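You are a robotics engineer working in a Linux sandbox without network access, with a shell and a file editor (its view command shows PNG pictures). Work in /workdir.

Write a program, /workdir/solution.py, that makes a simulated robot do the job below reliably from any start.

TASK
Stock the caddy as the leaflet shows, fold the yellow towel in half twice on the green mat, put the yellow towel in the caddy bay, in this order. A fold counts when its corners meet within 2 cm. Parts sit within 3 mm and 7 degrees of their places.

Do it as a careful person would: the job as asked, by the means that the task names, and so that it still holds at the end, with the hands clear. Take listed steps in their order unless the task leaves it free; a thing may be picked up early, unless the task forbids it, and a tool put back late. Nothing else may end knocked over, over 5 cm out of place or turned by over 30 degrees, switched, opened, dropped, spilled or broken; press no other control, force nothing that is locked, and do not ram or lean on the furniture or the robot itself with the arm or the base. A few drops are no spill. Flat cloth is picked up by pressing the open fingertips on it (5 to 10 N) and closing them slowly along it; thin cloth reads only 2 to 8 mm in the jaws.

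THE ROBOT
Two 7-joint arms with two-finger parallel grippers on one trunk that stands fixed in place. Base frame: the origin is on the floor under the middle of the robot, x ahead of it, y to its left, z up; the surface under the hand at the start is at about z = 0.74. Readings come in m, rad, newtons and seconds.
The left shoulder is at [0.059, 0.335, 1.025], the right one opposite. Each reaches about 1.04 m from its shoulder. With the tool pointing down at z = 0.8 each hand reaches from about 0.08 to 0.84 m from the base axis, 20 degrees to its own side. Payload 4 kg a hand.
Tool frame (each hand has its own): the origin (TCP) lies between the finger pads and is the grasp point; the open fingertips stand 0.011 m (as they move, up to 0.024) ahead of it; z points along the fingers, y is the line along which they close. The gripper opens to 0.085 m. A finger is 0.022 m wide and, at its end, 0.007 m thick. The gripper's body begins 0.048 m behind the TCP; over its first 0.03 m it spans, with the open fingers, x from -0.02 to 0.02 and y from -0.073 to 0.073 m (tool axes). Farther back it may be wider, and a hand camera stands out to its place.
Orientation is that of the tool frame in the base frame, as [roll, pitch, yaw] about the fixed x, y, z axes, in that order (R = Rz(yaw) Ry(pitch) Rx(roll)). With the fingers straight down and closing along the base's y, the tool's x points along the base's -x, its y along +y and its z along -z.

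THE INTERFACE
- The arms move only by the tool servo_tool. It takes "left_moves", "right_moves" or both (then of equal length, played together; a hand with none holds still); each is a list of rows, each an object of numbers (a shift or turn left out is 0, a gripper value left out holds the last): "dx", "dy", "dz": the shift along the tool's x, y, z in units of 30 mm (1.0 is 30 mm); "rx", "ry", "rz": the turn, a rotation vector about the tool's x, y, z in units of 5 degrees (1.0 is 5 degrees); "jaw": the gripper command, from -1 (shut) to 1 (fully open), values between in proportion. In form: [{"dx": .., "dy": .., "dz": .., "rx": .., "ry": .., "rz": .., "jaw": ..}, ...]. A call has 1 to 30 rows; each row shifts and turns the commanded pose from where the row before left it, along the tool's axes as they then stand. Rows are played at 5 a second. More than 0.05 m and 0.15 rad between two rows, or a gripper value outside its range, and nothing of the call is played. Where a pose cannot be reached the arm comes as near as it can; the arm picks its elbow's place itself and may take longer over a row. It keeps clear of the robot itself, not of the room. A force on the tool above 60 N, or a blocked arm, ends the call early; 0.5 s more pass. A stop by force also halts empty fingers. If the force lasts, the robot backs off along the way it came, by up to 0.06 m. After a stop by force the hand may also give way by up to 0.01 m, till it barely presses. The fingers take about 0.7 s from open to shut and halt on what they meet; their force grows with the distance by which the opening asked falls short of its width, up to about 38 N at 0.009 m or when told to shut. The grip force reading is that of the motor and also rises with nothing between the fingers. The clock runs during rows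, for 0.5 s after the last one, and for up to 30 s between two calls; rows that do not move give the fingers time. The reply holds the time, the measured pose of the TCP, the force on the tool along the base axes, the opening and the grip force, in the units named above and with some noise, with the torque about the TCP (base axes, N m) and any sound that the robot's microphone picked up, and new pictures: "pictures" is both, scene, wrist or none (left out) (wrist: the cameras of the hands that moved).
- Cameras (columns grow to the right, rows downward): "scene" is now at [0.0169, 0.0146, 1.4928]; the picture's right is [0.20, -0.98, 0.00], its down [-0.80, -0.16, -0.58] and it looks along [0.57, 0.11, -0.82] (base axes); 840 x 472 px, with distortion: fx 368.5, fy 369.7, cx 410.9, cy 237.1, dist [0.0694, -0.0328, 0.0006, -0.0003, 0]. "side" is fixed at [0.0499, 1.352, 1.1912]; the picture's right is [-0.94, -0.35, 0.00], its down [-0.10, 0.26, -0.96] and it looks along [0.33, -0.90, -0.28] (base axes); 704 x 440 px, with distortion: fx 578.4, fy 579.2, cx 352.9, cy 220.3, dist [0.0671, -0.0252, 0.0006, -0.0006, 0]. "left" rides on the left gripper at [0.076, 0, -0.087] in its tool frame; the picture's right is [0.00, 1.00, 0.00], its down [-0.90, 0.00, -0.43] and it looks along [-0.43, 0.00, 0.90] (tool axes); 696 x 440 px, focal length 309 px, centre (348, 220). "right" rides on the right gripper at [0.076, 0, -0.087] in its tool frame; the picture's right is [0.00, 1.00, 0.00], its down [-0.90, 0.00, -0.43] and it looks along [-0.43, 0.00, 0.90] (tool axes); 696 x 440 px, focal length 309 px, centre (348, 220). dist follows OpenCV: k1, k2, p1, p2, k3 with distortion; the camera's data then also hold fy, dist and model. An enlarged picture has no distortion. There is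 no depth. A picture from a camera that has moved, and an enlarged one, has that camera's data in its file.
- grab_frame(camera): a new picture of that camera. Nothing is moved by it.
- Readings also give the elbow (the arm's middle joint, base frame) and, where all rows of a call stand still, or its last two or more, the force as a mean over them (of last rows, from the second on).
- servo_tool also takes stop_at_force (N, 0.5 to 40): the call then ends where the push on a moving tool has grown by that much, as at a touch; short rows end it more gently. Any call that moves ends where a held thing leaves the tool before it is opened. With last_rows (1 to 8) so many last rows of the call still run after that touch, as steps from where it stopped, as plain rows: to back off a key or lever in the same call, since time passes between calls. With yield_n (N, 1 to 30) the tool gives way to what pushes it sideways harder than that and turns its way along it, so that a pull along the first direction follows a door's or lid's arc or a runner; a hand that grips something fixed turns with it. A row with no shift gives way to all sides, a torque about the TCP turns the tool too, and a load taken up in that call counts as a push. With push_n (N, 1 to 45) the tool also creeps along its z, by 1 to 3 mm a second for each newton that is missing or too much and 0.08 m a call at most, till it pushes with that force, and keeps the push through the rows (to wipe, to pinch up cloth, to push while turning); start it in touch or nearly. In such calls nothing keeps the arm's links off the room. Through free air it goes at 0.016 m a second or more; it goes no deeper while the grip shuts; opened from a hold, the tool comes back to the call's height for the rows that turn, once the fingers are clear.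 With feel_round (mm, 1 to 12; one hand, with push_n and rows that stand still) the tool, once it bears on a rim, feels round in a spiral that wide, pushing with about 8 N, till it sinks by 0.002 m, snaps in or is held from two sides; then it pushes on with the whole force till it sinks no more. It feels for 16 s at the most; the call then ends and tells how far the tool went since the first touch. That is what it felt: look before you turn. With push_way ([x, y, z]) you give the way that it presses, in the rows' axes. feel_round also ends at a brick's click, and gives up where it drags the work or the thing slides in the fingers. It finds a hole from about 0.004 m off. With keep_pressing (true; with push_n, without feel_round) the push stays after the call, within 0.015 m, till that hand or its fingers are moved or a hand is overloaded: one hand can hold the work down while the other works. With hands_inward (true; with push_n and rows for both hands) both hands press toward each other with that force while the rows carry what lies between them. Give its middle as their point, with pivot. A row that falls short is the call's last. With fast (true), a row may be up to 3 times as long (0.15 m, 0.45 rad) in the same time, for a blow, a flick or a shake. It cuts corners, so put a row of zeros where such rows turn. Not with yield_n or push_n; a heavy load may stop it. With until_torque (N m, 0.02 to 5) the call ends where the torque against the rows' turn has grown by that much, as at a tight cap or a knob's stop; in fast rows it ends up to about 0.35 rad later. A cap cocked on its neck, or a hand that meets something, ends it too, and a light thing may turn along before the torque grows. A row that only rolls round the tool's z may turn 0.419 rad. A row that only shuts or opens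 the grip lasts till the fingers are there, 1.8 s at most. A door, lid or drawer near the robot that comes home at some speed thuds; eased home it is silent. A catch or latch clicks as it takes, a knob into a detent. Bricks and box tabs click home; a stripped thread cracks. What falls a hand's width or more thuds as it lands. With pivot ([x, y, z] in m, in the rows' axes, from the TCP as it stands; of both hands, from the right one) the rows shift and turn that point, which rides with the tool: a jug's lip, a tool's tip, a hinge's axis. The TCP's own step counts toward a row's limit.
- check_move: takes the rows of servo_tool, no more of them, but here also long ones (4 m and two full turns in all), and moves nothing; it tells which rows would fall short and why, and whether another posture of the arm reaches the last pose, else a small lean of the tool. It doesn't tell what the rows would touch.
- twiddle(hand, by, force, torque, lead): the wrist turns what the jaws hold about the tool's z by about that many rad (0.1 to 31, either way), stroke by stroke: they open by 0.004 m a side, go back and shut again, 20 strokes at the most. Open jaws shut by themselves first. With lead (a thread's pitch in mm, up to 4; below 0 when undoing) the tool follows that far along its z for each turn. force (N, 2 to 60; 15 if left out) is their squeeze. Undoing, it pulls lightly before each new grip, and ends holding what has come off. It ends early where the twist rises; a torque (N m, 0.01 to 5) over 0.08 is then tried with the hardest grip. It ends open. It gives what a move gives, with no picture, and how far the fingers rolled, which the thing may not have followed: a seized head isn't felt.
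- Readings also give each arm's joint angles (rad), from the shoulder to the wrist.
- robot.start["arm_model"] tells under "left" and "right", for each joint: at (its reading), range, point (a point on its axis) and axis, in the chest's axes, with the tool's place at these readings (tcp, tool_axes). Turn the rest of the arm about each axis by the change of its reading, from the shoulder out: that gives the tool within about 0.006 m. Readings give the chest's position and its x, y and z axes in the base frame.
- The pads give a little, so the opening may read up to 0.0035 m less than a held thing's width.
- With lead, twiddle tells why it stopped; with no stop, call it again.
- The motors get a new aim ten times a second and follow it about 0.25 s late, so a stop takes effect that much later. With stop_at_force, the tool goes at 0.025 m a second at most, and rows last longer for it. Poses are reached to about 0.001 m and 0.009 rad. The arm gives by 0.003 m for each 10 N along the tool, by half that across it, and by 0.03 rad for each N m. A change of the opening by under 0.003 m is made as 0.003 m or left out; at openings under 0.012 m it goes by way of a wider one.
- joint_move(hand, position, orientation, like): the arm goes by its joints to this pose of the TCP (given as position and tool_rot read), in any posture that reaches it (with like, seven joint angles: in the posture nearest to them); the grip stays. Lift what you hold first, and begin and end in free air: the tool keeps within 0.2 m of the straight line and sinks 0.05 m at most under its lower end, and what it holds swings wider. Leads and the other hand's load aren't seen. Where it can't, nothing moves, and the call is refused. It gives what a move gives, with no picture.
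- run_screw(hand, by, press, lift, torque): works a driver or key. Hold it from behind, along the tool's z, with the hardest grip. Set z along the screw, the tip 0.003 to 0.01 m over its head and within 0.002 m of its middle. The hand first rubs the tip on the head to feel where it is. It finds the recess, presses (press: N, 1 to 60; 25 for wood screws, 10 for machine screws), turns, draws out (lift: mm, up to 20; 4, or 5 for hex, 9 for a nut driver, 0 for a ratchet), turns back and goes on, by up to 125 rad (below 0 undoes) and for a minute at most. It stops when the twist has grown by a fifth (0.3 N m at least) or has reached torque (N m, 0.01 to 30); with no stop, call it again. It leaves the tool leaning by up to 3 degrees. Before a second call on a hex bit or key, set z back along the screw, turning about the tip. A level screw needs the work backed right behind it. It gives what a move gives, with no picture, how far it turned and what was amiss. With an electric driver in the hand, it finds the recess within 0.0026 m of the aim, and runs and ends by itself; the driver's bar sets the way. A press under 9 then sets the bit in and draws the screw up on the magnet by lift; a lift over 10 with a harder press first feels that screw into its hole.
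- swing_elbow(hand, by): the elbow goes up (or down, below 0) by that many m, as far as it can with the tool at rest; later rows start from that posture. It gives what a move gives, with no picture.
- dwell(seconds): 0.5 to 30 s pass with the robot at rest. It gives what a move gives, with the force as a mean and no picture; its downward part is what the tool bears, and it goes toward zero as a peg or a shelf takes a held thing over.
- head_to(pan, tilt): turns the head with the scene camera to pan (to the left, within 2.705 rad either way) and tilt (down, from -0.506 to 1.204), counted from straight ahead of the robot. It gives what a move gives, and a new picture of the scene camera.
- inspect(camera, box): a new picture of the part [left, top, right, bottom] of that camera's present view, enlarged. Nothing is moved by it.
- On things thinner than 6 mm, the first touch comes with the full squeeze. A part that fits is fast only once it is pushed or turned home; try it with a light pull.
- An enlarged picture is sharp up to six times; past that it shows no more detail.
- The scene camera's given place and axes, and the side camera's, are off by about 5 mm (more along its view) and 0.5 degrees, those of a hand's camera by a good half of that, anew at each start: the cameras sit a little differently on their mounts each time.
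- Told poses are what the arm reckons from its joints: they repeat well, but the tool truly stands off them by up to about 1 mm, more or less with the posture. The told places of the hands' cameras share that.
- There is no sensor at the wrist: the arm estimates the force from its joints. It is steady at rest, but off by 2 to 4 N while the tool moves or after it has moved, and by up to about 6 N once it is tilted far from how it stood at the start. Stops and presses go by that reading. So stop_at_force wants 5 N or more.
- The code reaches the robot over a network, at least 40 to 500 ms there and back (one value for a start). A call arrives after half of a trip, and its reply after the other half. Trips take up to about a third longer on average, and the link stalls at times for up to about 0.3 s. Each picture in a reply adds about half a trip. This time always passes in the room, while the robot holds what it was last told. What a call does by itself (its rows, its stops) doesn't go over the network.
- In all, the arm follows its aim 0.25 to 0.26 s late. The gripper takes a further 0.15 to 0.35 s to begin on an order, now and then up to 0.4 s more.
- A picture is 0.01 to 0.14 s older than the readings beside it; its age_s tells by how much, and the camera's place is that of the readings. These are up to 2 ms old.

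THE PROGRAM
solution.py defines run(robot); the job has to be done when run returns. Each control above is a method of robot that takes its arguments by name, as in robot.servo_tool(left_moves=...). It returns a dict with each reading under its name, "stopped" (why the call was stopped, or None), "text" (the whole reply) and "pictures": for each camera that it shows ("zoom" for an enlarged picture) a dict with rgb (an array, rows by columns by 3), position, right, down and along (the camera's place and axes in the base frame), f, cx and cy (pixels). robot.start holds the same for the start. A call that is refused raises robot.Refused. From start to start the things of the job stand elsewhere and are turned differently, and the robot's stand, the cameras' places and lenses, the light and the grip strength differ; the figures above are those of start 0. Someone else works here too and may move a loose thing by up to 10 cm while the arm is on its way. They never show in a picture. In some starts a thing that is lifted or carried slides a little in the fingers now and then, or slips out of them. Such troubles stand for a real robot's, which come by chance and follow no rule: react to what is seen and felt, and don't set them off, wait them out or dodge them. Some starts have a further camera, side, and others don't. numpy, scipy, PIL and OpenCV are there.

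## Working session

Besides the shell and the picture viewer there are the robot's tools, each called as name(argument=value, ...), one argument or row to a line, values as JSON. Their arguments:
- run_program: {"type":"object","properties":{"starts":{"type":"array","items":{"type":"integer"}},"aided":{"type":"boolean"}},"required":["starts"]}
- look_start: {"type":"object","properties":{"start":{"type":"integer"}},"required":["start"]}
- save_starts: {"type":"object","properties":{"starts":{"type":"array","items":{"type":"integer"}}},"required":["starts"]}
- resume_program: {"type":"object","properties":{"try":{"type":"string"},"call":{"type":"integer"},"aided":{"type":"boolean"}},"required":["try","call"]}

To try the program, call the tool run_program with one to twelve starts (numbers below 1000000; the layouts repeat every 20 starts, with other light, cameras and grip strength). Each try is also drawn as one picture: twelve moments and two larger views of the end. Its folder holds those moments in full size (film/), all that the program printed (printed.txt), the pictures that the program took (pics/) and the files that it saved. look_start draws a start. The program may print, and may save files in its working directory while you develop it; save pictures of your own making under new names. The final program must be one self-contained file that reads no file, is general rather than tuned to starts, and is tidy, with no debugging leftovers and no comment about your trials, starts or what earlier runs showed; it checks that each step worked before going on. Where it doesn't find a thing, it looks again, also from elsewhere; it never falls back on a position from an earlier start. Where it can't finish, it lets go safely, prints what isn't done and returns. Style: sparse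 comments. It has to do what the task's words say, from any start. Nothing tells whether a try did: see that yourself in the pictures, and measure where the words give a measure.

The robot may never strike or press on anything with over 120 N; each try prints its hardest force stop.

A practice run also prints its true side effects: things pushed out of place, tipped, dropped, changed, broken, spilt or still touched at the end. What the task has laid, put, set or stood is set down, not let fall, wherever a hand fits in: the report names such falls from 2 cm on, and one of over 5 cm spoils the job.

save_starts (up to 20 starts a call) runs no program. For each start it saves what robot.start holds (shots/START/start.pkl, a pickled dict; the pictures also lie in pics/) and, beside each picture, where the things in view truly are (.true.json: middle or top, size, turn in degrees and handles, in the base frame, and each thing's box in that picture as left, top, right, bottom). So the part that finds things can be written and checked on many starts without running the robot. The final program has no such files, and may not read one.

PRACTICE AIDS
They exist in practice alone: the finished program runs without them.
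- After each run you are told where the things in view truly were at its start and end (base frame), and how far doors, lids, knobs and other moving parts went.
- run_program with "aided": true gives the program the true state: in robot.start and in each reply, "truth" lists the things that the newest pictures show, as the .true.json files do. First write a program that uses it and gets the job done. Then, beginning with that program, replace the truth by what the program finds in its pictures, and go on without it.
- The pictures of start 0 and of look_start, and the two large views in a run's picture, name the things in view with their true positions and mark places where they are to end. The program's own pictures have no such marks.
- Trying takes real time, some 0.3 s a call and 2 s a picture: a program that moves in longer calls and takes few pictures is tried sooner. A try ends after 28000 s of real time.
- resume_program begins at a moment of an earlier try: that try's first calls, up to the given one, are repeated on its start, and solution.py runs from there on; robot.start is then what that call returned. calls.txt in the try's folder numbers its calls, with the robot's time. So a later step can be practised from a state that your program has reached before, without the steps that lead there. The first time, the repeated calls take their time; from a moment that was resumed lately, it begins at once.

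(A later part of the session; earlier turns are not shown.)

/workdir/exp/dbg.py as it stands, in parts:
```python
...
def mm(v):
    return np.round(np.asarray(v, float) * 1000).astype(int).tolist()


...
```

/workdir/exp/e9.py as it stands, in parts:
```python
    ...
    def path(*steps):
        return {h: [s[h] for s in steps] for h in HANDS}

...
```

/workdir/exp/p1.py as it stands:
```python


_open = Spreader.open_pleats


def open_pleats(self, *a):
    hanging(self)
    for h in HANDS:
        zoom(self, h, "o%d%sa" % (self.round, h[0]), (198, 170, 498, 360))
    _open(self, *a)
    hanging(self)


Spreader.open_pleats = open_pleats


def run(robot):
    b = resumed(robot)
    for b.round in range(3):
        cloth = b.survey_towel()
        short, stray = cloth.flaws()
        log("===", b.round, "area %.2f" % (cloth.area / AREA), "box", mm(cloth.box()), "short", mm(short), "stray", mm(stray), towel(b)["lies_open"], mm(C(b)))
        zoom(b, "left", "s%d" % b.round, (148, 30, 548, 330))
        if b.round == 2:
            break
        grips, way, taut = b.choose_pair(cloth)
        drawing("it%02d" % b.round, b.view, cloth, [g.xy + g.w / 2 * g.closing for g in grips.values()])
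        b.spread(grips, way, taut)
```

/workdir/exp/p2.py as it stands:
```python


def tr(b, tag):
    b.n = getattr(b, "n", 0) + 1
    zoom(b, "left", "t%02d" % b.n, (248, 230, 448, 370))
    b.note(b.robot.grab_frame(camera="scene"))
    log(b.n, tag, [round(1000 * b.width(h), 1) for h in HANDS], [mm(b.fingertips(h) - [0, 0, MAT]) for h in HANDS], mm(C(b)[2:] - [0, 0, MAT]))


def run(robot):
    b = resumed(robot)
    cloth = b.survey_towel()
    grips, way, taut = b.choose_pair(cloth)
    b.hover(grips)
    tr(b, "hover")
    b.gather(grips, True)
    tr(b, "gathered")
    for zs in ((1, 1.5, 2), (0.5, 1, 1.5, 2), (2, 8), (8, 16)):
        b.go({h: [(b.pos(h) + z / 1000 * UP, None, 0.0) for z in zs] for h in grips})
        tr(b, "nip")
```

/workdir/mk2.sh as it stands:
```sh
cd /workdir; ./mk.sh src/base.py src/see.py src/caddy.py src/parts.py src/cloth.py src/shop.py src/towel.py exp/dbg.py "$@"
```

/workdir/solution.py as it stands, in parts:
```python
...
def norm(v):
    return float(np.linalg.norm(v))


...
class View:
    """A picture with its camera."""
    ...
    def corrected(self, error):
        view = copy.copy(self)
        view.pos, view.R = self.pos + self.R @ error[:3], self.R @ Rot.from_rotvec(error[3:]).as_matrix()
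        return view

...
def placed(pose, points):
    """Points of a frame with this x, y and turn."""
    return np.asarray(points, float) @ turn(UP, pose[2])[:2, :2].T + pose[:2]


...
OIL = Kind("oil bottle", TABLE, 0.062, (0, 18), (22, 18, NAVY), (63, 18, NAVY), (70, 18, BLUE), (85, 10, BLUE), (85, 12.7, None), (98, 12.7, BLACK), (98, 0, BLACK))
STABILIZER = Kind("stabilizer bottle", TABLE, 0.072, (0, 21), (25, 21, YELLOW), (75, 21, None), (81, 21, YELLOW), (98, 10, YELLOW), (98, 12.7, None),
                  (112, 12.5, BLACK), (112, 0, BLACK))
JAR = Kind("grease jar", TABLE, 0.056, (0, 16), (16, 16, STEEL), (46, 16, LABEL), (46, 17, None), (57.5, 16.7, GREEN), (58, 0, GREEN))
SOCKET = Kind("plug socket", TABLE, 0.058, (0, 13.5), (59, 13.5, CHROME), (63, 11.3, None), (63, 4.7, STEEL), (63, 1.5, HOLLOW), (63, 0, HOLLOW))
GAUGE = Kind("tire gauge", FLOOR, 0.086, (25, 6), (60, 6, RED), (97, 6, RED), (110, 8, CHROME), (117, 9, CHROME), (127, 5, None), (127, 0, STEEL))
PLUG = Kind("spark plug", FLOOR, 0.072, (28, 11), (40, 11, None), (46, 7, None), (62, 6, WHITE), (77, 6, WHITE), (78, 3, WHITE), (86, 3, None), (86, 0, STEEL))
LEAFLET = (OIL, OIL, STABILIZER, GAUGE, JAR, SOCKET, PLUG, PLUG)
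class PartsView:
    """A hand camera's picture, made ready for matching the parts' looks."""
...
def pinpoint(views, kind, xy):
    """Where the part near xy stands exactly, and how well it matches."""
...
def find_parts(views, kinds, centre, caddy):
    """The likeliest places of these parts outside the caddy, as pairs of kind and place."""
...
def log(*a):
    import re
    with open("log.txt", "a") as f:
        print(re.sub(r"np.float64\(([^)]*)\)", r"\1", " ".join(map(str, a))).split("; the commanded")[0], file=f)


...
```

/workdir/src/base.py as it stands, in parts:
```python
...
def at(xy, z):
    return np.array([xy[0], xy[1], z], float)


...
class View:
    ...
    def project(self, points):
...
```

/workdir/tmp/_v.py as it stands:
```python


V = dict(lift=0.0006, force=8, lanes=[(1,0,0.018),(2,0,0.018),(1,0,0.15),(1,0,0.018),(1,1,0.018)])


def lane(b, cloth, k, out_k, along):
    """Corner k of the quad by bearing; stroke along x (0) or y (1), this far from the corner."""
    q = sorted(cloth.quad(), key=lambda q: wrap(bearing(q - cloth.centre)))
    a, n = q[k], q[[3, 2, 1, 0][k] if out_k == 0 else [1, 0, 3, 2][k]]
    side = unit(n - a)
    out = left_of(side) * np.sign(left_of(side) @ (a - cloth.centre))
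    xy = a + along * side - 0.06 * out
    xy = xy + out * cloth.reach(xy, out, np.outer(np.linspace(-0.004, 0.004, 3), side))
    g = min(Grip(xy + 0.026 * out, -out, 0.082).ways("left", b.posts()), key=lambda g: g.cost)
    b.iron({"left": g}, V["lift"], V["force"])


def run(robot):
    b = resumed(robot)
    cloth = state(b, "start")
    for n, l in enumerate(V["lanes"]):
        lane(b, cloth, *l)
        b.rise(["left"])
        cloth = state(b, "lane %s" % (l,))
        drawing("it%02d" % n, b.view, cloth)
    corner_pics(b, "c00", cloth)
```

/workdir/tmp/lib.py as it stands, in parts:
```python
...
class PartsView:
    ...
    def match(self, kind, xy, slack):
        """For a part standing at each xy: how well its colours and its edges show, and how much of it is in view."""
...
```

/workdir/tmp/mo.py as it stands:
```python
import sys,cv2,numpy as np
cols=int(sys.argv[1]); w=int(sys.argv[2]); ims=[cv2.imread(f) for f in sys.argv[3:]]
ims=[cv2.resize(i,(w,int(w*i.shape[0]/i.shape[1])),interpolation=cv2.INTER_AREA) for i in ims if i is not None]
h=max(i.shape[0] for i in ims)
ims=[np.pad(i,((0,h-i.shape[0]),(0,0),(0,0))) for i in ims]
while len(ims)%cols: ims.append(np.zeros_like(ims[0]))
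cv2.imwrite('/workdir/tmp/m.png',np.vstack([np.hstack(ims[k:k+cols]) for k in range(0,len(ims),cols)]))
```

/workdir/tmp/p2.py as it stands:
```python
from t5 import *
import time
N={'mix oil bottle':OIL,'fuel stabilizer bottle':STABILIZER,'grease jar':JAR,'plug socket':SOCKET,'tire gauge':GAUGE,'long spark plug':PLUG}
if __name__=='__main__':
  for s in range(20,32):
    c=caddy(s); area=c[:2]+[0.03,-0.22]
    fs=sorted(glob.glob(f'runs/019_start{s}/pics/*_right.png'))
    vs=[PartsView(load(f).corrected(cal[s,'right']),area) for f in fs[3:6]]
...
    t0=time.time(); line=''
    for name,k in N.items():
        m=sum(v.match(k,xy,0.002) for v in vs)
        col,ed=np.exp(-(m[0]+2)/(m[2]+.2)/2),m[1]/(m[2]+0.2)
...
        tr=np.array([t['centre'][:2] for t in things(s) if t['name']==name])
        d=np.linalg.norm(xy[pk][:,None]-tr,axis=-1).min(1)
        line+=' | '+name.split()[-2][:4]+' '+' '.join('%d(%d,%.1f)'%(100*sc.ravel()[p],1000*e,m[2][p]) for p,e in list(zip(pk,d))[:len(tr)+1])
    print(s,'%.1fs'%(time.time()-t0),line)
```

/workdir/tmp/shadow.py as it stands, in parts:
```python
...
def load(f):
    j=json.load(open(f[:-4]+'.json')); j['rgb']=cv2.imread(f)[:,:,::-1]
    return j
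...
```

```bash
cd /workdir && cat runs/040_start1/log.txt | cut -c1-200 | head -80; for s in 0 1 2 3 4 5 6 7 8 9 10 11; do echo "$s $(grep -c 'holes {}' runs/040_start$s/log.txt) $(grep -E '^==' runs/040_start$s/log.txt | wc -l) $(tail -1 runs/040_start$s/calls.txt | cut -c1-80)"; done
```

```text
cal [[0.00124, 0.00094, 0.00088, -0.00066, 0.00038, 0.00019], [-0.0033, 0.0015, -0.00234, -0.00137, -0.00111, -0.00026]] [0.6245, -0.111, -0.0005] [0.6565, 0.241]
loose [('grea', [526, -451]), ('oil ', [659, -437]), ('stab', [813, -376]), ('spar', [510, -332]), ('spar', [510, -285]), ('tire', [510, -380]), ('oil ', [461, -375]), ('plug', [465, -266])]
== 0 oil bottle 39.6 [[170.0, 11.0], [-160.0, 11.0]]
   top oil bottle [658, -435] 0.19
   near [ 658.4 -435. ] 0.33 0.25
   shut 0.0356 [ 0.   0.5 -0.3] [1, -1, 0]
   holes {1: [-0.2, -0.2], 2: [-0.1, 0.1], 3: [-0.1, 0.2]}
      > 68.1 stopped in row 9 (right hand): the force on the tool changed by as much as was asked
   in [1, 0, 0] [0.  1.3 0.6] 0.0356
   stands [0.5 0. ] 0.11
== 1 oil bottle 70.8 [[180.0, 11.0], [-130.0, 11.0]]
   top oil bottle [459, -373] 0.14
   near [ 459.2 -373. ] 0.27 0.22
   shut 0.0356 [ 0.6 -1.1  1. ] [0, 0, 0]
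   holes {4: [-0.1, -0.8]}
      > 89.6 stopped in row 9 (right hand): the force on the tool changed by as much as was asked
   in [1, 0, 0] [1.3 1.6 0.9] 0.0356
   stands [0.3 0. ] 0.15
== 2 stabilizer bottle 92.4 [[180.0, 11.0], [-130.0, 11.0]]
   top stabilizer bottle [813, -375] 0.28
   near [ 812.2 -374.5] 0.26 0.14
   shut 0.042 [ 1.9  0.4 -0.9] [0, 0, 0]
   holes {4: [-0.2, 0.3], 5: [-0.2, 0.3]}
   in [0, 0, 0] [-1.7 -0.5  1.2] 0.042
   stands [0.5 0. ] 0.20
== 3 tire gauge 111.0 [[-120.0, 6.0], [-100.0, 6.0]]
   top tire gauge [509, -379] 0.22
   near [ 508.9 -379. ] 0.34 0.21
   shut 0.0144 [1.5 0.  0. ] [0, 0, -1]
   holes {3: [0.1, 0.5], 5: [0.3, 0.3], 6: [0.3, 0.5], 7: [0.3, 0.5]}
   in [0, 0, -1] [-1.   1.1 -1.2] 0.0144
   stands [-0.5  0.8] 0.25
== 4 grease jar 130.2 [[170.0, 0.0], [-170.0, 0.0]]
   top grease jar [524, -449] 0.24
   near [ 524.4 -449.3] 0.41 0.26
   shut 0.0336 [ 0.   0.8 -0.3] [0, 0, 0]
   holes {5: [-0.1, -0.7], 6: [-0.1, -0.5], 7: [-0.1, -0.6]}
   in [0, 0, 0] [-1.5 -0.3  1.1] 0.0336
   stands [ 0.5 -0.8] 0.11
== 5 plug socket 150.2 [[-170.0, 11.0], [140.0, 11.0]]
   top plug socket [462, -264] 0.18
   near [ 462.9 -263.8] 0.29 0.19
   shut 0.0268 [ 0.8  0.8 -0.6] [0, 0, -1]
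   holes {6: [-0.1, 0.6], 7: [0.0, 0.5]}
      > 167.5 stopped in row 9 (right hand): the force on the tool changed by as much as was asked
   in [1, 0, -1] [0.3 0.3 0.7] 0.0268
   stands [ 1.3 -1. ] 0.19
== 6 spark plug 169.9 [[-120.0, 0.0], [-150.0, 0.0]]
   top spark plug [509, -331] 0.27
   near [ 509.2 -331. ] 0.34 0.17
   shut 0.012 [ 0.6 -0.5 -0.5] [0, 0, 0]
   holes {6: [-0.1, -0.2], 7: [0.1, -0.1]}
   in [0, 0, 0] [0.  1.8 0. ] 0.012
   stands [ 0.3 -0.3] 0.18
== 7 spark plug 189.8 [[-170.0, 6.0], [-140.0, 6.0]]
   top spark plug [509, -283] 0.27
   near [ 508.7 -283. ] 0.38 0.21
   shut 0.0116 [ 1.5  0.3 -0.5] [0, 0, 0]
   holes {7: [-0.9, -0.4]}
   in [0, 0, 0] [-1.3  0.4  5. ] 0.0116
   stands [1. 1.] 0.18
=== 0 211.6 folds 0 area 0.26 box [151, 220] short [32, 22, 24, 35] stray 26 0.24 [[620, 221, 743], [601, 114, 764], [568, 138, 773], [711, 263, 743]]
   down [5.1] [4.6] [0.0]
   pinched [0.0024]
=== 1 239.2 folds 0 area 0.33 box [167, 243] short [9, 7, 45, 39] stray 29 0.31 [[687, 445, 760], [583, 331, 743], [775, 446, 764], [674, 296, 743]]
   best 0.234 False
   down [2.3, 6.2] [5.0, 1.7] [0.0, -0.6]
   pinched [0.0024, 0.0024]
      > 261.0 stopped in row 3 (right hand): the force on the tool changed by as much as was asked
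   taut 239
=== 2 279.6 folds 0 area 0.87 box [294, 333] short [5, 17, 4, 2] stray 42 0.83 [[822, 358, 757], [794, 89, 754], [480, 101, 750], [547, 383, 743]]
   best 0.306 True
   down [0.9, 0.5] [3.3, 4.0] [0.0, 0.0]
   pinched [0.0028, 0.0028]
=== 3 313.4 folds 0 area 1.02 box [300, 331] short [4, 5, 0, 5] stray 4 0.97 [[464, 380, 743], [469, 83, 743], [790, 84, 745], [781, 367, 756]]
   centre left moved [3, -2] edge 329
   centre right moved [1, 1] edge 326
   aims {'left': [(-166, 25), (-165, -272), (156, -275), (151, 8)], 'right': [(-163, 278), (-162, -19), (159, -22), (154, 261)]} [(-1.56, 0.0), (-1.56, -0.1)]
   down [1.9, 2.2] [5.1, 6.1] [0.0, -0.1]
   pinched [0.0024, 0.0024]
0 0 6 188 395.4 s grab_frame
1 0 14 239 430.8 s grab_frame
2 1 15 244 425.8 s grab_frame
3 1 20 243 431.0 s grab_frame
4 1 20 309 579.1 s grab_frame
5 0 17 284 542.3 s grab_frame
6 0 20 278 543.5 s grab_frame
7 0 3 155 494.4 s grab_frame
8 1 20 268 529.9 s grab_frame
9 0 20 297 579.1 s grab_frame
10 1 18 293 547.6 s grab_frame
11 1 15 241 428.9 s grab_frame
```

```bash
cd /workdir && cat runs/040_start0/log.txt | cut -c1-220 | head -70; echo; tail -22 runs/040_start7/log.txt | cut -c1-220
```

```text
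cal [[0.00371, -0.00107, 0.00325, 0.00161, 0.00185, 0.00055], [-3e-05, -0.00044, 0.00247, 0.00069, -7e-05, -1e-05]] [0.5747, -0.0098, -0.0012] [0.6067, 0.3342]
loose [('oil ', [643, -261]), ('grea', [554, -247]), ('spar', [460, -230]), ('oil ', [755, -240]), ('spar', [460, -182]), ('tire', [460, -278]), ('stab', [402, -228]), ('plug', [328, -202])]
== 0 oil bottle 43.8 [[-170.0, 11.0], [-150.0, 11.0]]
   top oil bottle [642, -260] 0.20
   near [ 642.3 -260.4] 0.28 0.19
   shut 0.0357 [ 0.6 -0.9  1.4] [0, 0, 0]
   holes {2: [0.2, -0.5], 3: [0.6, -0.8]}
   in [0, 0, 0] [ 0.5 -0.7  3.5] 0.0357
   stands [0.3 0.8] 0.17
== 1 oil bottle 77.2 [[-170.0, 6.0], [-120.0, 6.0]]
   top oil bottle [755, -239] 0.18
   near [ 755.5 -238.9] 0.28 0.19
   shut 0.0357 [ 1.2 -1.5 -0.3] [0, 0, 0]
   holes {4: [0.2, 0.8]}
   in [1, 0, 0] [ 1.2 -1.1  4.1] 0.0357
   stands [0.5 0.7] 0.13
== 2 stabilizer bottle 100.4 [[-170.0, 0.0], [-120.0, 0.0]]
   top stabilizer bottle [403, -228] 0.19
   near [ 401.3 -227.9] 0.30 0.17
   shut 0.0415 [-0.8 -0.1  0. ] [0, -1, 1]
   holes {4: [0.6, -0.0], 5: [-0.1, -0.1], 6: [-0.3, 0.0]}
   in [1, 0, 0] [-2.1  1.3  5.9] 0.0415
   stands [0.3 0.5] 0.12
== 3 tire gauge 124.8 [[-120.0, 0.0], [-100.0, 0.0]]
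   top tire gauge [460, -278] 0.20
   near [ 459.5 -277.9] 0.30 0.19
   shut 0.0128 [-1.4 -0.5  0.6] [0, 0, 0]
   holes {5: [-0.1, 0.0], 6: [-0.2, 0.2], 7: [-0.1, 0.1]}
   in [0, 0, 0] [ 0.2 -0.1  3.7] 0.0128
   stands [0.  0.8] 0.17
== 4 grease jar 147.8 [[-170.0, 0.0], [-170.0, 0.0]]
   top grease jar [553, -246] 0.25
   near [ 553.3 -246.1] 0.38 0.23
   shut 0.0336 [0.6 1.1 2.4] [0, 0, 0]
   holes {5: [-0.0, -0.6], 6: [0.2, -0.5], 7: [0.2, -0.7]}
   in [0, 0, 0] [-1.  -0.7  4.4] 0.0336
   stands [-0.5  0.5] 0.11
== 5 plug socket 170.3 [[-160.0, 6.0], [140.0, 6.0]]
   top plug socket [322, -196] 0.00
   near [ 315.3 -194.9] 0.00 0.00
UNFINISHED the plug socket is not in the caddy
   gaps end [((0, 3), [74, 51, 0]), ((1, 2), [-14, 6, 9])]

cal [[0.00035, -0.00291, 0.00256, 0.00037, 0.00024, 8e-05], [-4e-05, 0.00086, 0.00101, -6e-05, -0.00028, -0.00012]] [0.4748, -0.0097, -0.0011] [0.5028, 0.3423]
loose [('grea', [509, -232]), ('oil ', [576, -187]), ('oil ', [441, -336]), ('spar', [359, -230]), ('spar', [359, -182]), ('stab', [526, -339]), ('tire', [360, -278]), ('plug', [307, -170])]
== 0 oil bottle 58.0 [[-160.0, 0.0], [-150.0, 0.0]]
   top oil bottle [576, -186] 0.21
   near [ 576.  -186.5] 0.32 0.22
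   shut 0.0357 [ 0.2 -1.3  0.7] [0, 0, 1]
   holes {1: [-0.5, -0.6], 2: [-0.5, -0.6], 3: [-0.5, -0.8]}
   in [0, 0, 1] [-1.7 -0.6  4.2] 0.0357
   stands [1. 1.] 0.12
== 1 oil bottle 99.5 [[180.0, 0.0], [-120.0, 0.0]]
   top oil bottle [441, -335] 0.22
   near [ 441.3 -335.2] 0.33 0.22
   shut 0.0352 [1.3 1.  2.6] [-1, 1, 0]
   holes {4: [0.3, -0.3]}
   in [0, 0, 0] [-1.7  0.   4.5] 0.0352
   stands [0.8 2.5] 0.10
== 2 stabilizer bottle 120.8 [[180.0, 0.0], [-120.0, 0.0]]
   top stabilizer bottle [526, -339] 0.21
   near [ 526.3 -339.2] 0.27 0.15
   shut 0.0421 [-0.3  0.3  0.7] [0, 1, 0]
UNFINISHED the stabilizer bottle is not in the caddy
   gaps end [((0, 3), [129, 22, 1]), ((1, 2), [2, -16, 11])]
```

```bash
cd /workdir && sed -n 55,80p runs/040_start7/calls.txt | cut -c1-160; ls runs/040_start7/pics | sed -n 1,200p | grep png | tr '\n' ' ' | cut -c1-1500; cat exp/points.json | head -c 1500; cat mk3.sh var.sh exp/res2.py
```

```text
55 120.9 s grab_frame
56 123.9 s servo_tool
57 124.1 s grab_frame
58 126.0 s servo_tool
59 126.2 s grab_frame
60 128.0 s servo_tool
61 130.0 s servo_tool
62 131.2 s servo_tool
63 134.7 s servo_tool
64 134.8 s grab_frame
65 136.7 s servo_tool
66 136.8 s grab_frame
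67 138.8 s servo_tool
68 138.9 s grab_frame
69 149.8 s servo_tool
70 149.9 s grab_frame
71 151.7 s servo_tool
72 151.9 s grab_frame
73 153.8 s servo_tool
74 154.0 s grab_frame
75 173.9 s servo_tool
76 174.1 s grab_frame
77 175.9 s servo_tool
78 176.1 s grab_frame
79 178.0 s servo_tool
80 178.3 s grab_frame
000_left.png 000_right.png 000_scene.png 000_side.png 001_scene.png 005_left.png 008_left.png 010_left.png 014_right.png 017_right.png 019_right.png 022_right.png 024_right.png 026_right.png 029_right.png 031_right.png 033_right.png 036_right.png 038_right.png 044_right.png 051_right.png 053_right.png 056_right.png 062_right.png 068_right.png 070_right.png 072_right.png 078_right.png 081_right.png 083_right.png 086_right.png 088_right.png 090_right.png 093_right.png 095_right.png 097_right.png 100_right.png 102_right.png 104_right.png 107_right.png 109_right.png 111_right.png 114_right.png 116_right.png 118_right.png 121_right.png 123_right.png 125_right.png 128_right.png 130_right.png 132_right.png 135_right.png 137_right.png 139_right.png 142_right.png 144_right.png 146_right.png 148_right.png 150_right.png 153_right.png 156_right.png 158_right.png 160_right.png 163_right.png 165_right.png 167_right.png 169_right.png 171_right.png 173_right.png 176_right.png 178_right.png 180_right.png 184_left.png 
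{"065_start5:69": [145.1, [[[0.00065, 0.00082, -0.00441, -0.00102, 0.00061, 0.00021], [0.00024, 0.00306, 0.00093, -0.00098, 0.00025, 9e-05]], [0.4752, -0.2095, 0.0008], [0.5032, 0.1345]]], "065_start7:74": [160.2, [[[0.00047, -0.00307, 0.00279, 0.00025, -4e-05, -7e-05], [-0.00021, 0.00065, 0.00094, 0.0, -0.0003, -0.0001]], [0.4749, -0.0097, -0.0009], [0.5029, 0.3423]]], "084_start7:90": [203.0, [[[0.00047, -0.00307, 0.00279, 0.00025, -4e-05, -7e-05], [-0.00021, 0.00065, 0.00094, 0.0, -0.0003, -0.0001]], [0.4749, -0.0097, -0.0009], [0.5029, 0.3423]]]}#!/bin/sh
# mk3.sh RUN exp.py
L=$(grep "^cal" runs/$1/log.txt | head -1 | sed -e 's/^cal //' -e 's/\] \[/], [/g')
{ echo; echo; echo "CAL = ($L)"; cat exp/res.py "$2"; } > tmp/_x.py && ./mk2.sh tmp/_x.py
#!/bin/sh
# var.sh RUN exp.py "dict"
{ echo; echo; echo "V = dict($3)"; cat "$2"; } > tmp/_v.py && ./mk3.sh $1 tmp/_v.py


def resumed(robot):
    b = Folder(robot)
    key = min(POINTS, key=lambda k: abs(POINTS[k][0] - robot.start["clock"]))
    m, c, mat = POINTS[key][1]
    b.key = key
    b.mount, b.caddy, b.mat = {h: np.array(x) for h, x in zip(HANDS, m)}, np.array(c), np.array(mat)
    log("cal", m, c, mat)
    log("from", key)
    b.stocked = list(range(8))
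    b.dice, b.let_go_at, b.round, b.laid, b.ironed, b.flips = np.random.default_rng(0), [], 0, X, [], 0
    for h in HANDS:
        if b.width(h) < 0.012:
            b.jaw[h] = -1.0
    return b


def status(b, folds):
    cloth = b.survey_towel()
    short, stray = cloth.flaws()
    t = towel(b)
    log("===", b.round, b.state["clock"], "folds", folds, "area %.2f" % (cloth.area / AREA), "box", mm(cloth.box()), "short", mm(np.minimum(short, 1)), "stray", mm(stray), t["lies_open"], mm(t["own_corners"]))
    drawing("it%02d" % b.round, b.view, cloth)
    b.round += 1
    return cloth


def bay_picture(b):
    bay = at(placed(b.caddy, BAY), FLOOR)
    b.park("right")
    b.fly("left", *eye_pose("left", bay, outward("left", bay) + np.pi, 0.2, 0.0), MAX_OPEN)
    cv2.imwrite("it99.jpg", b.look("left").sample(Plan(bay, 0.19, 0.001, 0.75).points)[::-1, ::-1, ::-1])
    gaps(b, "end", X, Y)
```

```bash
cd /workdir && ls runs/040_start0/pics | grep png | head -20 | tr '\n' ' '; python3 tmp/mo.py 3 690 runs/040_start0/pics/022_right.png runs/040_start0/pics/024_right.png runs/040_start0/pics/026_right.png
```

```text
000_left.png 000_right.png 000_scene.png 000_side.png 001_scene.png 005_left.png 008_left.png 010_left.png 014_right.png 017_right.png 019_right.png 022_right.png 024_right.png 026_right.png 029_right.png 031_right.png 037_right.png 044_right.png 047_right.png 049_right.png 
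```

View /workdir/tmp/m.png

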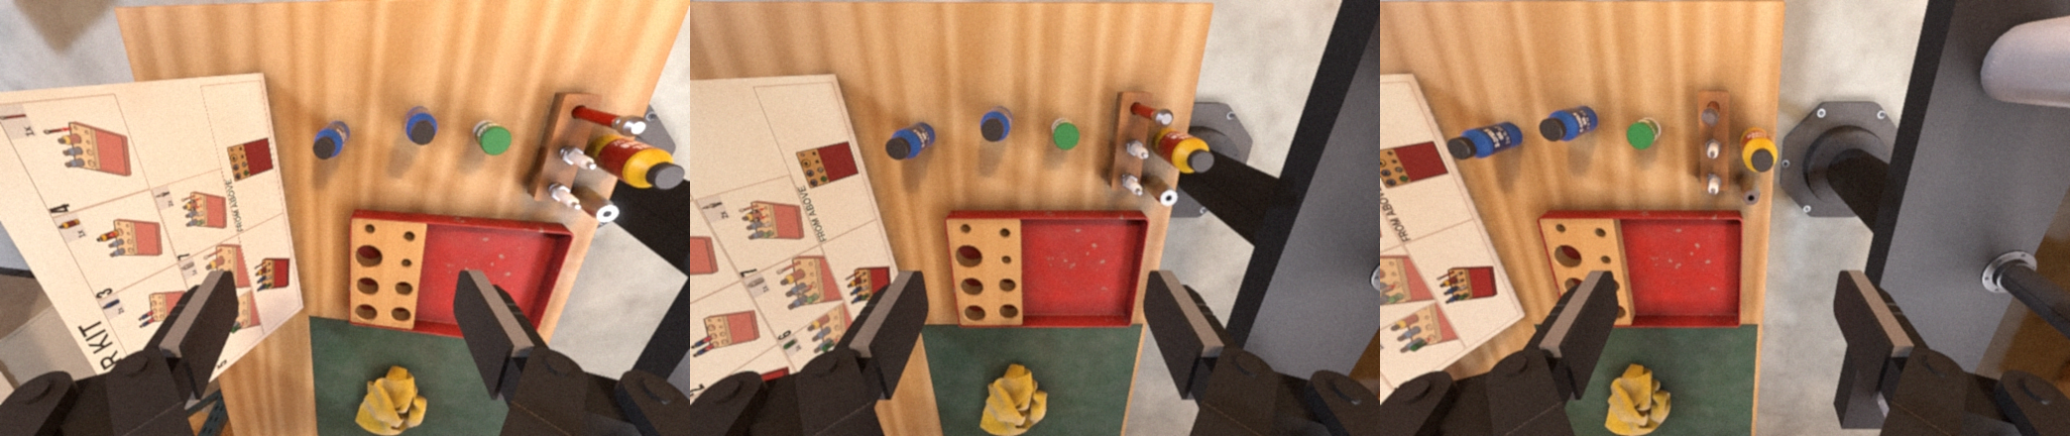

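```bash
cd /workdir && ls -t tmp/*.py | head -50 | tr '\n' ' '; echo; grep -l "find_parts" tmp/*.py; for d in runs/*; do if grep -q "^loose" $d/log.txt 2>/dev/null; then echo -n "$d "; fi; done; echo; ls shots | tr '\n' ' '; cat runs/040_start0/pics/022_right.json | head -c 700; ls runs/040_start0/pics | grep -c true
```

```text
tmp/g2.py tmp/_x.py tmp/fake4.py tmp/p4.py tmp/fake5.py tmp/t10.py tmp/shadow.py tmp/n1.py tmp/e2.py tmp/e1.py tmp/mo.py tmp/d2.py tmp/fake3.py tmp/d1.py tmp/ds.py tmp/g1.py tmp/t_lacks.py tmp/big.py tmp/_v.py tmp/towel_old.py tmp/fake2.py tmp/c1.py tmp/lib.py tmp/p3.py tmp/p2.py tmp/p1.py tmp/t5.py tmp/t4.py tmp/t3.py tmp/fake.py tmp/t2.py tmp/t1.py 
tmp/lib.py
runs/020_start32 runs/020_start33 runs/040_start0 runs/040_start1 runs/040_start10 runs/040_start11 runs/040_start2 runs/040_start3 runs/040_start4 runs/040_start5 runs/040_start6 runs/040_start7 runs/040_start8 runs/040_start9 
0 1 10 11 12 13 14 15 16 17 18 19 2 3 4 5 6 7 8 9 {"position": [0.6712, -0.3286, 1.1899], "right": [-0.9871, 0.0009, -0.1604], "down": [-0.071, 0.8943, 0.4419], "along": [0.1438, 0.4475, -0.8826], "f": 309.0, "cx": 348.0, "cy": 220.0, "age_s": 0.048}0
```

```bash
cd /workdir && ls *.py; ls runs | sed 's/_start.*//' | uniq -c | awk '$1>3{printf "%s(%s) ",$2,$1}'; echo; ls runs/0{0,1,2}* -d | tr '\n' ' ' | cut -c1-1500; echo; cat tmp/t2.py | head -60; ls shots/0 shots/0/pics; python3 -c "
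import json;t=json.load(open('shots/0/pics/000_scene.true.json'))
print(type(t)); 
for x in (t if isinstance(t,list) else t['things']): print({k:v for k,v in x.items() if k in('name','centre','size','yaw','foot_top_z')})"
```

```text
crop.py
grid.py
mont.py
pts.py
sheet.py
solution.py
005(8) 010(12) 014(12) 019(12) 021(12) 040(12) 055(12) 060(12) 065(12) 069(12) 076(12) 078(12) 081(12) 092(12) 
runs/002_start5 runs/003_start5 runs/004_start0 runs/004_start3 runs/004_start5 runs/005_start0 runs/005_start1 runs/005_start2 runs/005_start3 runs/005_start4 runs/005_start5 runs/005_start6 runs/005_start7 runs/006_start3 runs/007_start3 runs/008_start3 runs/009_start3 runs/010_start0 runs/010_start1 runs/010_start10 runs/010_start11 runs/010_start2 runs/010_start3 runs/010_start4 runs/010_start5 runs/010_start6 runs/010_start7 runs/010_start8 runs/010_start9 runs/011_start9 runs/012_start9 runs/013_start0 runs/014_start0 runs/014_start1 runs/014_start10 runs/014_start11 runs/014_start2 runs/014_start3 runs/014_start4 runs/014_start5 runs/014_start6 runs/014_start7 runs/014_start8 runs/014_start9 runs/015_start9 runs/016_start9 runs/017_start9 runs/018_start9 runs/019_start20 runs/019_start21 runs/019_start22 runs/019_start23 runs/019_start24 runs/019_start25 runs/019_start26 runs/019_start27 runs/019_start28 runs/019_start29 runs/019_start30 runs/019_start31 runs/020_start32 runs/020_start33 runs/021_start0 runs/021_start1 runs/021_start10 runs/021_start11 runs/021_start2 runs/021_start3 runs/021_start4 runs/021_start5 runs/021_start6 runs/021_start7 runs/021_start8 runs/021_start9 runs/022_start2 runs/023_start2 runs/024_start2 runs/025_start2 runs/026_start10 runs/027_start10 runs/028_start10 runs/029_start10 

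from t1 import *
import time
rel={i:[] for i in range(8)}
for s in range(20):
    c=caddy(s)
    t=time.time()
    g,q=caddy_guess(load(f'shots/{s}/pics/000_scene.png'))
    line=f'{s} guess {np.round((g[:2]-c[:2])*1000)} {np.degrees(g[2]):.0f} q {q:.2f} t {time.time()-t:.2f}'
    for cam in('right','left'):
        v=load(f'shots/{s}/pics/000_{cam}.png')
        f=find_holes(v,g,list(range(8)),0.02,0.1)
        line+=f' | {len(f)}'
        if len(f)>=4:
            p=fitted(g,f); line+=f' {np.round((p[:2]-c[:2])*1000,1)} {np.degrees(p[2]):.1f}'
            for i in f: rel[i].append(np.r_[turn(UP,-p[2])[:2,:2]@(f[i]-p[:2]), f[i]-c[:2]])
    print(line)
D=np.array(DR)
for i in rel: print(i,len(rel[i]),np.round(np.mean(rel[i],0)*1000,2),np.round(np.std(rel[i],0)*1000,2), np.round(1000*(HOLES[i,2]+D[D[:,0]==i,1].mean()),2), D[D[:,0]==i,2].mean().round(2))
shots/0:
pics
start.pkl

shots/0/pics:
000_left.json
000_left.png
000_left.true.json
000_right.json
000_right.png
000_right.true.json
000_scene.json
000_scene.png
000_scene.true.json
000_side.json
000_side.png
000_side.true.json
<class 'dict'>
{'name': 'mix oil bottle', 'centre': [0.643, -0.261, 0.789], 'size': [0.036, 0.036, 0.098], 'yaw': -168.0, 'foot_top_z': [0.74, 0.838]}
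{'name': 'mix oil bottle', 'centre': [0.756, -0.239, 0.789], 'size': [0.036, 0.036, 0.098], 'yaw': 22.0, 'foot_top_z': [0.74, 0.838]}
{'name': 'fuel stabilizer bottle', 'centre': [0.402, -0.228, 0.796], 'size': [0.042, 0.042, 0.112], 'yaw': 96.0, 'foot_top_z': [0.74, 0.852]}
{'name': 'grease jar', 'centre': [0.553, -0.246, 0.769], 'size': [0.034, 0.034, 0.058], 'yaw': -61.0, 'foot_top_z': [0.74, 0.798]}
{'name': 'plug socket', 'centre': [0.409, -0.165, 0.771], 'size': [0.027, 0.027, 0.063], 'yaw': -177.0, 'foot_top_z': [0.74, 0.803]}
{'name': 'long spark plug', 'centre': [0.46, -0.182, 0.787], 'size': [0.023, 0.02, 0.086], 'yaw': 0.0, 'foot_top_z': [0.744, 0.83]}
{'name': 'long spark plug', 'centre': [0.46, -0.23, 0.787], 'size': [0.023, 0.02, 0.086], 'yaw': 0.0, 'foot_top_z': [0.744, 0.83]}
{'name': 'tire gauge', 'centre': [0.46, -0.278, 0.808], 'size': [0.018, 0.018, 0.127], 'yaw': 0.0, 'foot_top_z': [0.744, 0.871]}
{'name': 'yellow towel', 'centre': [0.635, 0.331, 0.764]}
{'name': 'green mat', 'size': [0.42, 0.44], 'yaw': -90.0}
{'name': 'caddy bay', 'size': [0.214, 0.196], 'yaw': -90.0}
{'name': 'tractor caddy', 'centre': [0.575, -0.01, 0.757], 'size': [0.222, 0.316, 0.034], 'yaw': -90.0, 'foot_top_z': [0.74, 0.774]}
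```

```bash
cd /workdir && for r in 019_start20 020_start32 021_start0 014_start0 010_start0 005_start0; do echo "== $r"; head -4 runs/$r/log.txt | cut -c1-200; ls runs/$r/pics | grep -c png; done; cat tmp/t1.py | head -40; cat tmp/p3.py | head -50
```

```text
== 019_start20
== 0 oil lean 0.2 yaws [190. 210.] gaps [53, 105]
at 46.9  [643, -261, 802] F [-0.2, 1.1, -0.6] w 0.0541 ([-2, -1, 13], 'tilt', 0, 'yaw', -168.0, 0.74)
shut 49.0  [643, -261, 802] F [-0.2, 0.8, 0.0] w 0.0355 ([-3, 0, 13], 'tilt', 0, 'yaw', -168.0, 0.74)
up 51.0  [643, -260, 952] F [1.2, 0.6, -2.1] w 0.0355 ([-2, 0, 13], 'tilt', 0, 'yaw', -169.0, 0.889)
45
== 020_start32
cal left [525, -160, -6] [ 2.6  2.2 -6.4 -0.6  1.8  0.6]
cal right [525, -159, -3] [ 2.   3.1 -1.6 -0.5  0.6  0.1]
loose [('grea', [436, -479]), ('spar', [410, -380]), ('oil ', [737, -331]), ('spar', [410, -331]), ('stab', [506, -375]), ('tire', [410, -427]), ('plug', [534, -501]), ('oil ', [355, -372])]
== 0 oil bottle 40.0 [[-120.0, 0.0], [-150.0, 0.0]]
47
== 021_start0
cal [[0.00373, -0.00111, 0.00321, 0.00182, 0.00198, 0.00062], [-2e-05, -0.00044, 0.00247, 0.00055, 3e-05, 4e-05]] [0.5748, -0.0098, -0.0012] [0.6068, 0.3342]
=== 0 35.5 folds 0 area 0.26 box [142, 218] 0.24 [[618, 339, 743], [616, 234, 750], [602, 240, 759], [692, 390, 743]]
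   tip left [711, 418] moved [-13, 9] true (3, [-19, -28])  side 0.00
   pinched [0.0023] [(3, [6, -12, 0])]
46
== 014_start0
===  0 area 0.27 0.24 [[618, 339, 743], [616, 234, 750], [602, 240, 759], [692, 390, 743]]
pinched t 16.0 
    left [682, 395, 775] yaw 113 lean 0 F [-1.0, 0.5, -1.8] w 0.0032 g 11.1
    towel [[618, 339, 743], [615, 235, 750], [602, 243, 758], [677, 390, 743]] 0.22 0.796
17
== 010_start0
=== it 0 area 0.27 0.24 [[618, 339, 743], [616, 234, 750], [602, 240, 759], [692, 390, 743]]
pinched t 14.4 
    left [679, 396, 767] yaw 111 lean 0 F [1.1, 1.8, 5.3] w 0.0029 g 38.0
    towel [[618, 339, 743], [615, 235, 750], [602, 243, 758], [682, 389, 743]] 0.22 0.796
12
== 005_start0
11
import sys,glob,json; sys.path.insert(0,'tmp')
from lib import *
def load(f):
    j=json.load(open(f[:-4]+'.json')); j=j.get('camera',j)
    j['rgb']=cv2.imread(f)[:,:,::-1]
    return View(j)
def caddy(s):
    for f in glob.glob(f'shots/{s%20}/pics/*.true.json'):
        for t in json.load(open(f))['things']:
            if t['name']=='tractor caddy': return np.array(t['centre'])
def draw(v,c,W=380):
    im=v.sample(c.plan.points)[:,:,::-1].copy()
    cv2.polylines(im,[np.round(c.plan.cell(c.rim)).astype(np.int32)],True,(255,0,0),1)
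    marks=[(c.plan.cell(c.rim[i]),q) for i,q in c.tips()]
    im=im[::-1,::-1].copy(); n=c.plan.n-1
    for p,q in marks:
        p=(n-p).astype(int); cv2.circle(im,tuple(map(int,p)),4,(0,0,255),1); cv2.putText(im,'%d'%(q*100),(int(p[0])+4,int(p[1])),0,0.5,(255,255,255),1)
    im=im[50:-50,50:-50].copy()
    cv2.putText(im,'%.2f'%(c.area/.09),(4,16),0,0.6,(255,255,255),2)
    return im
if __name__=='__main__':
    out=[]
    for s in range(8):
        mat=caddy(s)+[.025,.345,0]
        for n in ('001','010','019'):
            v=load(f'runs/005_start{s}/pics/{n}_left.png'); out.append(draw(v,Cloth(v,mat)))
    cv2.imwrite('tmp/m.png',np.vstack([np.hstack(out[i:i+6]) for i in range(0,24,6)]))
from p2 import *
acc={}
for s in range(20,32):
    c=caddy(s); area=c[:2]+[0.03,-0.22]
    fs=sorted(glob.glob(f'runs/019_start{s}/pics/*_right.png'))
    for i,k in enumerate(LEAFLET):
        f=fs[6+4*i]; v=PartsView(load(f).corrected(cal[s,'right']),area,0.07)
        tr=np.array([t['centre'][:2] for t in things(s) if N.get(t['name']) is k])
        aim=v.view.on_level([348,230],0.82)[:2]
        p=tr[np.argmin(np.linalg.norm(tr-aim,axis=1))]
        xy,q=pinpoint([v],k,p+[.002,-.002])
        u=unit(v.view.pos[:2]-p); d=v.view.pos-at(p,k.foot+k.height)
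        acc.setdefault(k.name,[]).append('%.1f,%.1f(%d,e%d)'%(1000*(xy-p)@u,1000*(xy-p)@left_of(u),100*q,np.degrees(np.arctan2(d[2],norm(d[:2])))))
for k,a in acc.items(): print(k,' '.join(a))head: cannot open 'runs/005_start0/log.txt' for reading: No such file or directory
```

```bash
cd /workdir && cat tmp/p2.py tmp/p1.py | head -70; cat > tmp/sv.py <<'E'
import sys,glob,json,ast,re; sys.path.insert(0,'/workdir')
from solution import *
def load(f):
    j=json.load(open(f[:-4]+'.json')); j['rgb']=cv2.imread(f)[:,:,::-1]; return View(j)
def things(s):
    out=[]
    for f in sorted(glob.glob(f'shots/{s%20}/pics/*.true.json')):
        for t in json.load(open(f))['things']:
            if 'centre' in t and not any(t['name']==u['name'] and norm(np.subtract(t['centre'],u['centre']))<.005 for u in out): out.append(t)
    return out
N={'mix oil bottle':OIL,'fuel stabilizer bottle':STABILIZER,'grease jar':JAR,'plug socket':SOCKET,'long spark plug':PLUG,'tire gauge':GAUGE}
def sets():
    for d in sorted(glob.glob('runs/040_*')+glob.glob('runs/020_*')+glob.glob('runs/019_*')+glob.glob('runs/1[0-9][0-9]_*')+glob.glob('runs/09[3-9]_*')):
        s=int(d.split('start')[1]); ts=things(s); c=np.r_[[t for t in ts if 'tractor' in t['name']][0]['centre'][:2],0]
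        fs=[f for f in sorted(glob.glob(d+'/pics/*_right.png'))[1:]]
        vs=[]
        for f in fs:
            j=json.load(open(f[:-4]+'.json'))
            if abs(j['right'][0])>.9 and j['position'][2]>1.12 and j['position'][1]<c[1]-.2: vs.append(f)
            elif vs: break
        if len(vs)>=3:
            l=open(d+'/log.txt').readline(); m=np.zeros(6)
            if l.startswith('cal [['): m=np.array(ast.literal_eval(l[4:l.index(']]')+2])[1])
            yield d,s,c,ts,[load(f).corrected(m) for f in vs[:3]]
if __name__=='__main__':
    for d,s,c,ts,vs in sets():
        views=[PartsView(v,placed(c,(0.04,-0.23))) for v in vs]
        found=find_parts(views,list(LEAFLET),placed(c,(0.03,-0.21)),c)
        tr=[(N[t['name']],np.array(t['centre'][:2])) for t in ts if t['name'] in N]
        line=[]
        for k,xy in found:
            e=min([norm(xy-p) for kk,p in tr if kk is k],default=9)
            line.append('%s %d%s'%(k.name[:4],100*pinpoint(views,k,xy)[1],'' if e<.005 else '!!%d'%(1000*e)))
        print(d[5:],len(tr),len(found),' '.join(sorted(line)))
E
python3 tmp/sv.py
```

```text
from t5 import *
import time
N={'mix oil bottle':OIL,'fuel stabilizer bottle':STABILIZER,'grease jar':JAR,'plug socket':SOCKET,'tire gauge':GAUGE,'long spark plug':PLUG}
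if __name__=='__main__':
  for s in range(20,32):
    c=caddy(s); area=c[:2]+[0.03,-0.22]
    fs=sorted(glob.glob(f'runs/019_start{s}/pics/*_right.png'))
    vs=[PartsView(load(f).corrected(cal[s,'right']),area) for f in fs[3:6]]
    plan=Plan(area,0.24,0.0025,0); xy=plan.points.reshape(-1,3)[:,:2]
    t0=time.time(); line=''
    for name,k in N.items():
        m=sum(v.match(k,xy,0.002) for v in vs)
        col,ed=np.exp(-(m[0]+2)/(m[2]+.2)/2),m[1]/(m[2]+0.2)
        sc=(col*ed*((np.abs(xy-c[:2])>[.165,.118]).any(1))).reshape(plan.n,plan.n)
        pk=np.flatnonzero((sc==ndimage.maximum_filter(sc,15))&(sc>0.001)); pk=pk[np.argsort(-sc.ravel()[pk])]
        tr=np.array([t['centre'][:2] for t in things(s) if t['name']==name])
        d=np.linalg.norm(xy[pk][:,None]-tr,axis=-1).min(1)
        line+=' | '+name.split()[-2][:4]+' '+' '.join('%d(%d,%.1f)'%(100*sc.ravel()[p],1000*e,m[2][p]) for p,e in list(zip(pk,d))[:len(tr)+1])
    print(s,'%.1fs'%(time.time()-t0),line)
from t5 import *
B={'mix oil bottle':[(98,0,6),(92,13,0),(77,16.5,0),(66,18,0),(40,18,0),(10,18,0)],
'fuel stabilizer bottle':[(112,0,6),(105,12.5,0),(89,18.5,0),(78,21,0),(50,21,0),(10,21,0)],
'grease jar':[(58,0,8),(52,17,0),(30,16,0),(8,16,0)],
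'plug socket':[(63,0,1.5),(63,0,8),(50,13.5,0),(20,13.5,0)],
'tire gauge':[(127,0,2),(115,9,0),(80,6,0),(50,6,0)],
'long spark plug':[(86,0,1),(77,4.5,0),(68,6,0),(52,6,0),(35,11,0)]}
def feats(v,c):
    rg,gb,l=chroma(v.rgb,0.7); f=np.dstack([rg,gb,np.log(l)])
    P=Plan(c[:2]+[0.05,-0.24],0.12,0.004,TABLE).points
    px=v.project(P); ok=(px>0).all(-1)&(px<[695,255]).all(-1)
    s=v.sample(P,f)[ok]
    return f-np.median(s,0)
acc={}
for s in range(20,32):
    c=caddy(s)
    for f in sorted(glob.glob(f'runs/019_start{s}/pics/*_right.png'))[4:7]:
        v=load(f).corrected(cal[s,'right']); F=feats(v,c)
        for t in things(s):
            if t['name'] not in B: continue
            p=np.array(t['centre']); u=unit((v.pos-p)[:2]); d=v.pos-p; el=np.degrees(np.arctan2(d[2],norm(d[:2])))
            for z,r,top in B[t['name']]:
                if not top and el>78 and z<70: continue
                pts=np.array([at(p[:2]+(top*heading(a*3.5) if top else r*heading(bearing(u)+a))/1000,t['foot_top_z'][0]+z/1000) for a in np.linspace(-.8,.8,7)])
                px=v.project(pts)
                if (px>3).all() and (px<[690,255]).all(): acc.setdefault((t['name'],z,r,top),[]).append(v.sample(pts[None],F)[0].mean(0))
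for k in sorted(acc):
    a=np.array(acc[k]); q=np.percentile(a,[5,50,95],axis=0).T.round(2)
    print(k,len(a),'rg',q[0],'gb',q[1],'l',q[2])
020_start32 8 8 grea 47 oil  21 oil  28 plug 18 spar 28 spar 28 stab 30 tire 27
020_start33 8 8 grea 50!!5 oil  42 oil  44 plug 16!!5 spar 27 spar 31 stab 31 tire 24
040_start0 8 8 grea 40 oil  35 oil  44 plug 7!!88 spar 32 spar 35 stab 17 tire 26
040_start1 8 8 grea 53 oil  26 oil  42 plug 9 spar 34 spar 35 stab 31 tire 27
040_start10 8 8 grea 43 oil  38 oil  39 plug 31 spar 32 spar 32 stab 36 tire 22
040_start11 8 8 grea 37 oil  30 oil  43 plug 21 spar 29 spar 31 stab 12 tire 22
040_start2 8 8 grea 30 oil  23 oil  46 plug 29 spar 29 spar 29 stab 32 tire 21
040_start3 8 8 grea 33 oil  41 oil  44 plug 23 spar 30 spar 31 stab 24 tire 23
040_start4 8 8 grea 44 oil  32 oil  43 plug 20 spar 30 spar 31 stab 23 tire 21
040_start5 8 8 grea 48 oil  36 oil  37 plug 23 spar 32 spar 35 stab 26 tire 27
040_start6 8 8 grea 33 oil  37 oil  37 plug 23 spar 28 spar 29 stab 26 tire 21
040_start7 8 7 grea 40 oil  39 oil  45 spar 33 spar 35 stab 36 tire 26
040_start8 8 8 grea 45 oil  25 oil  40 plug 26 spar 31 spar 33 stab 23 tire 23
040_start9 8 8 grea 36 oil  35 oil  41 plug 31 spar 33 spar 34 stab 40 tire 24
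```

```bash
cd /workdir && cat > tmp/sv2.py <<'E'
import sys; sys.path.insert(0,'tmp')
from sv import *
rows=[]
for d,s,c,ts,vs in sets():
    views=[PartsView(v,placed(c,(0.04,-0.23))) for v in vs]
    p=np.array([t['centre'][:2] for t in ts if t['name']=='plug socket'][0])
    xy,q=pinpoint(views,SOCKET,p)
    print(d[5:],mm(p-c[:2]),mm(xy-p),'%.2f'%q,[v.match(SOCKET,xy[None],0.002)[:,0].round(2).tolist() for v in views])
    r=[]
    for v in vs:
        x,y=v.project(at(p,.78)).astype(int); im=cv2.copyMakeBorder(v.rgb,60,60,60,60,0)[y+20:y+100,x+20:x+100,::-1]
        r.append(cv2.resize(im,(200,200),interpolation=cv2.INTER_CUBIC))
    rows.append(np.hstack(r))
rows+= [np.zeros_like(rows[0])]*(-len(rows)%3)
cv2.imwrite('tmp/m.png',np.vstack([np.hstack(rows[i:i+3]) for i in range(0,len(rows),3)]))
E
python3 tmp/sv2.py
```

```text
020_start32 [10, -341] [2, -2] 0.19 [[1.38, 0.46, 1.0], [0.44, 0.49, 1.0], [0.93, 0.54, 1.0]]
020_start33 [218, -141] [-2, 5] 0.16 [[2.07, 0.52, 1.0], [1.24, 0.55, 1.0], [0.99, 0.55, 1.0]]
040_start0 [-166, -155] [0, 0] 0.05 [[6.78, 0.77, 1.0], [6.03, 0.8, 1.0], [0.89, 0.56, 1.0]]
040_start1 [-161, -153] [1, -3] 0.10 [[6.71, 0.82, 1.0], [2.79, 0.8, 1.0], [0.39, 0.56, 1.0]]
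040_start10 [-154, -338] [0, -2] 0.32 [[0.37, 0.67, 1.0], [0.19, 0.6, 1.0], [0.27, 0.54, 1.0]]
040_start11 [86, -236] [-1, 0] 0.21 [[0.84, 0.54, 1.0], [1.12, 0.61, 1.0], [1.11, 0.61, 1.0]]
040_start2 [-68, -213] [1, 1] 0.29 [[0.87, 0.81, 1.0], [0.34, 0.71, 1.0], [1.0, 0.49, 1.0]]
040_start3 [49, -204] [1, -1] 0.24 [[0.39, 0.62, 1.0], [1.08, 0.58, 1.0], [1.36, 0.64, 1.0]]
040_start4 [80, -175] [1, 0] 0.21 [[0.44, 0.55, 1.0], [0.99, 0.55, 1.0], [1.52, 0.58, 1.0]]
040_start5 [-54, -247] [1, -1] 0.24 [[2.08, 0.8, 1.0], [0.39, 0.59, 1.0], [0.79, 0.56, 1.0]]
040_start6 [151, -244] [-1, 1] 0.24 [[0.76, 0.58, 1.0], [1.13, 0.58, 1.0], [0.62, 0.62, 1.0]]
040_start7 [-167, -160] [-1, 0] 0.06 [[6.8, 0.78, 1.0], [5.3, 0.8, 1.0], [0.56, 0.58, 1.0]]
040_start8 [-40, -330] [0, 0] 0.26 [[0.19, 0.56, 1.0], [0.28, 0.5, 1.0], [0.63, 0.52, 1.0]]
040_start9 [-125, -325] [1, -1] 0.31 [[0.36, 0.69, 1.0], [0.17, 0.58, 1.0], [0.34, 0.53, 1.0]]
```

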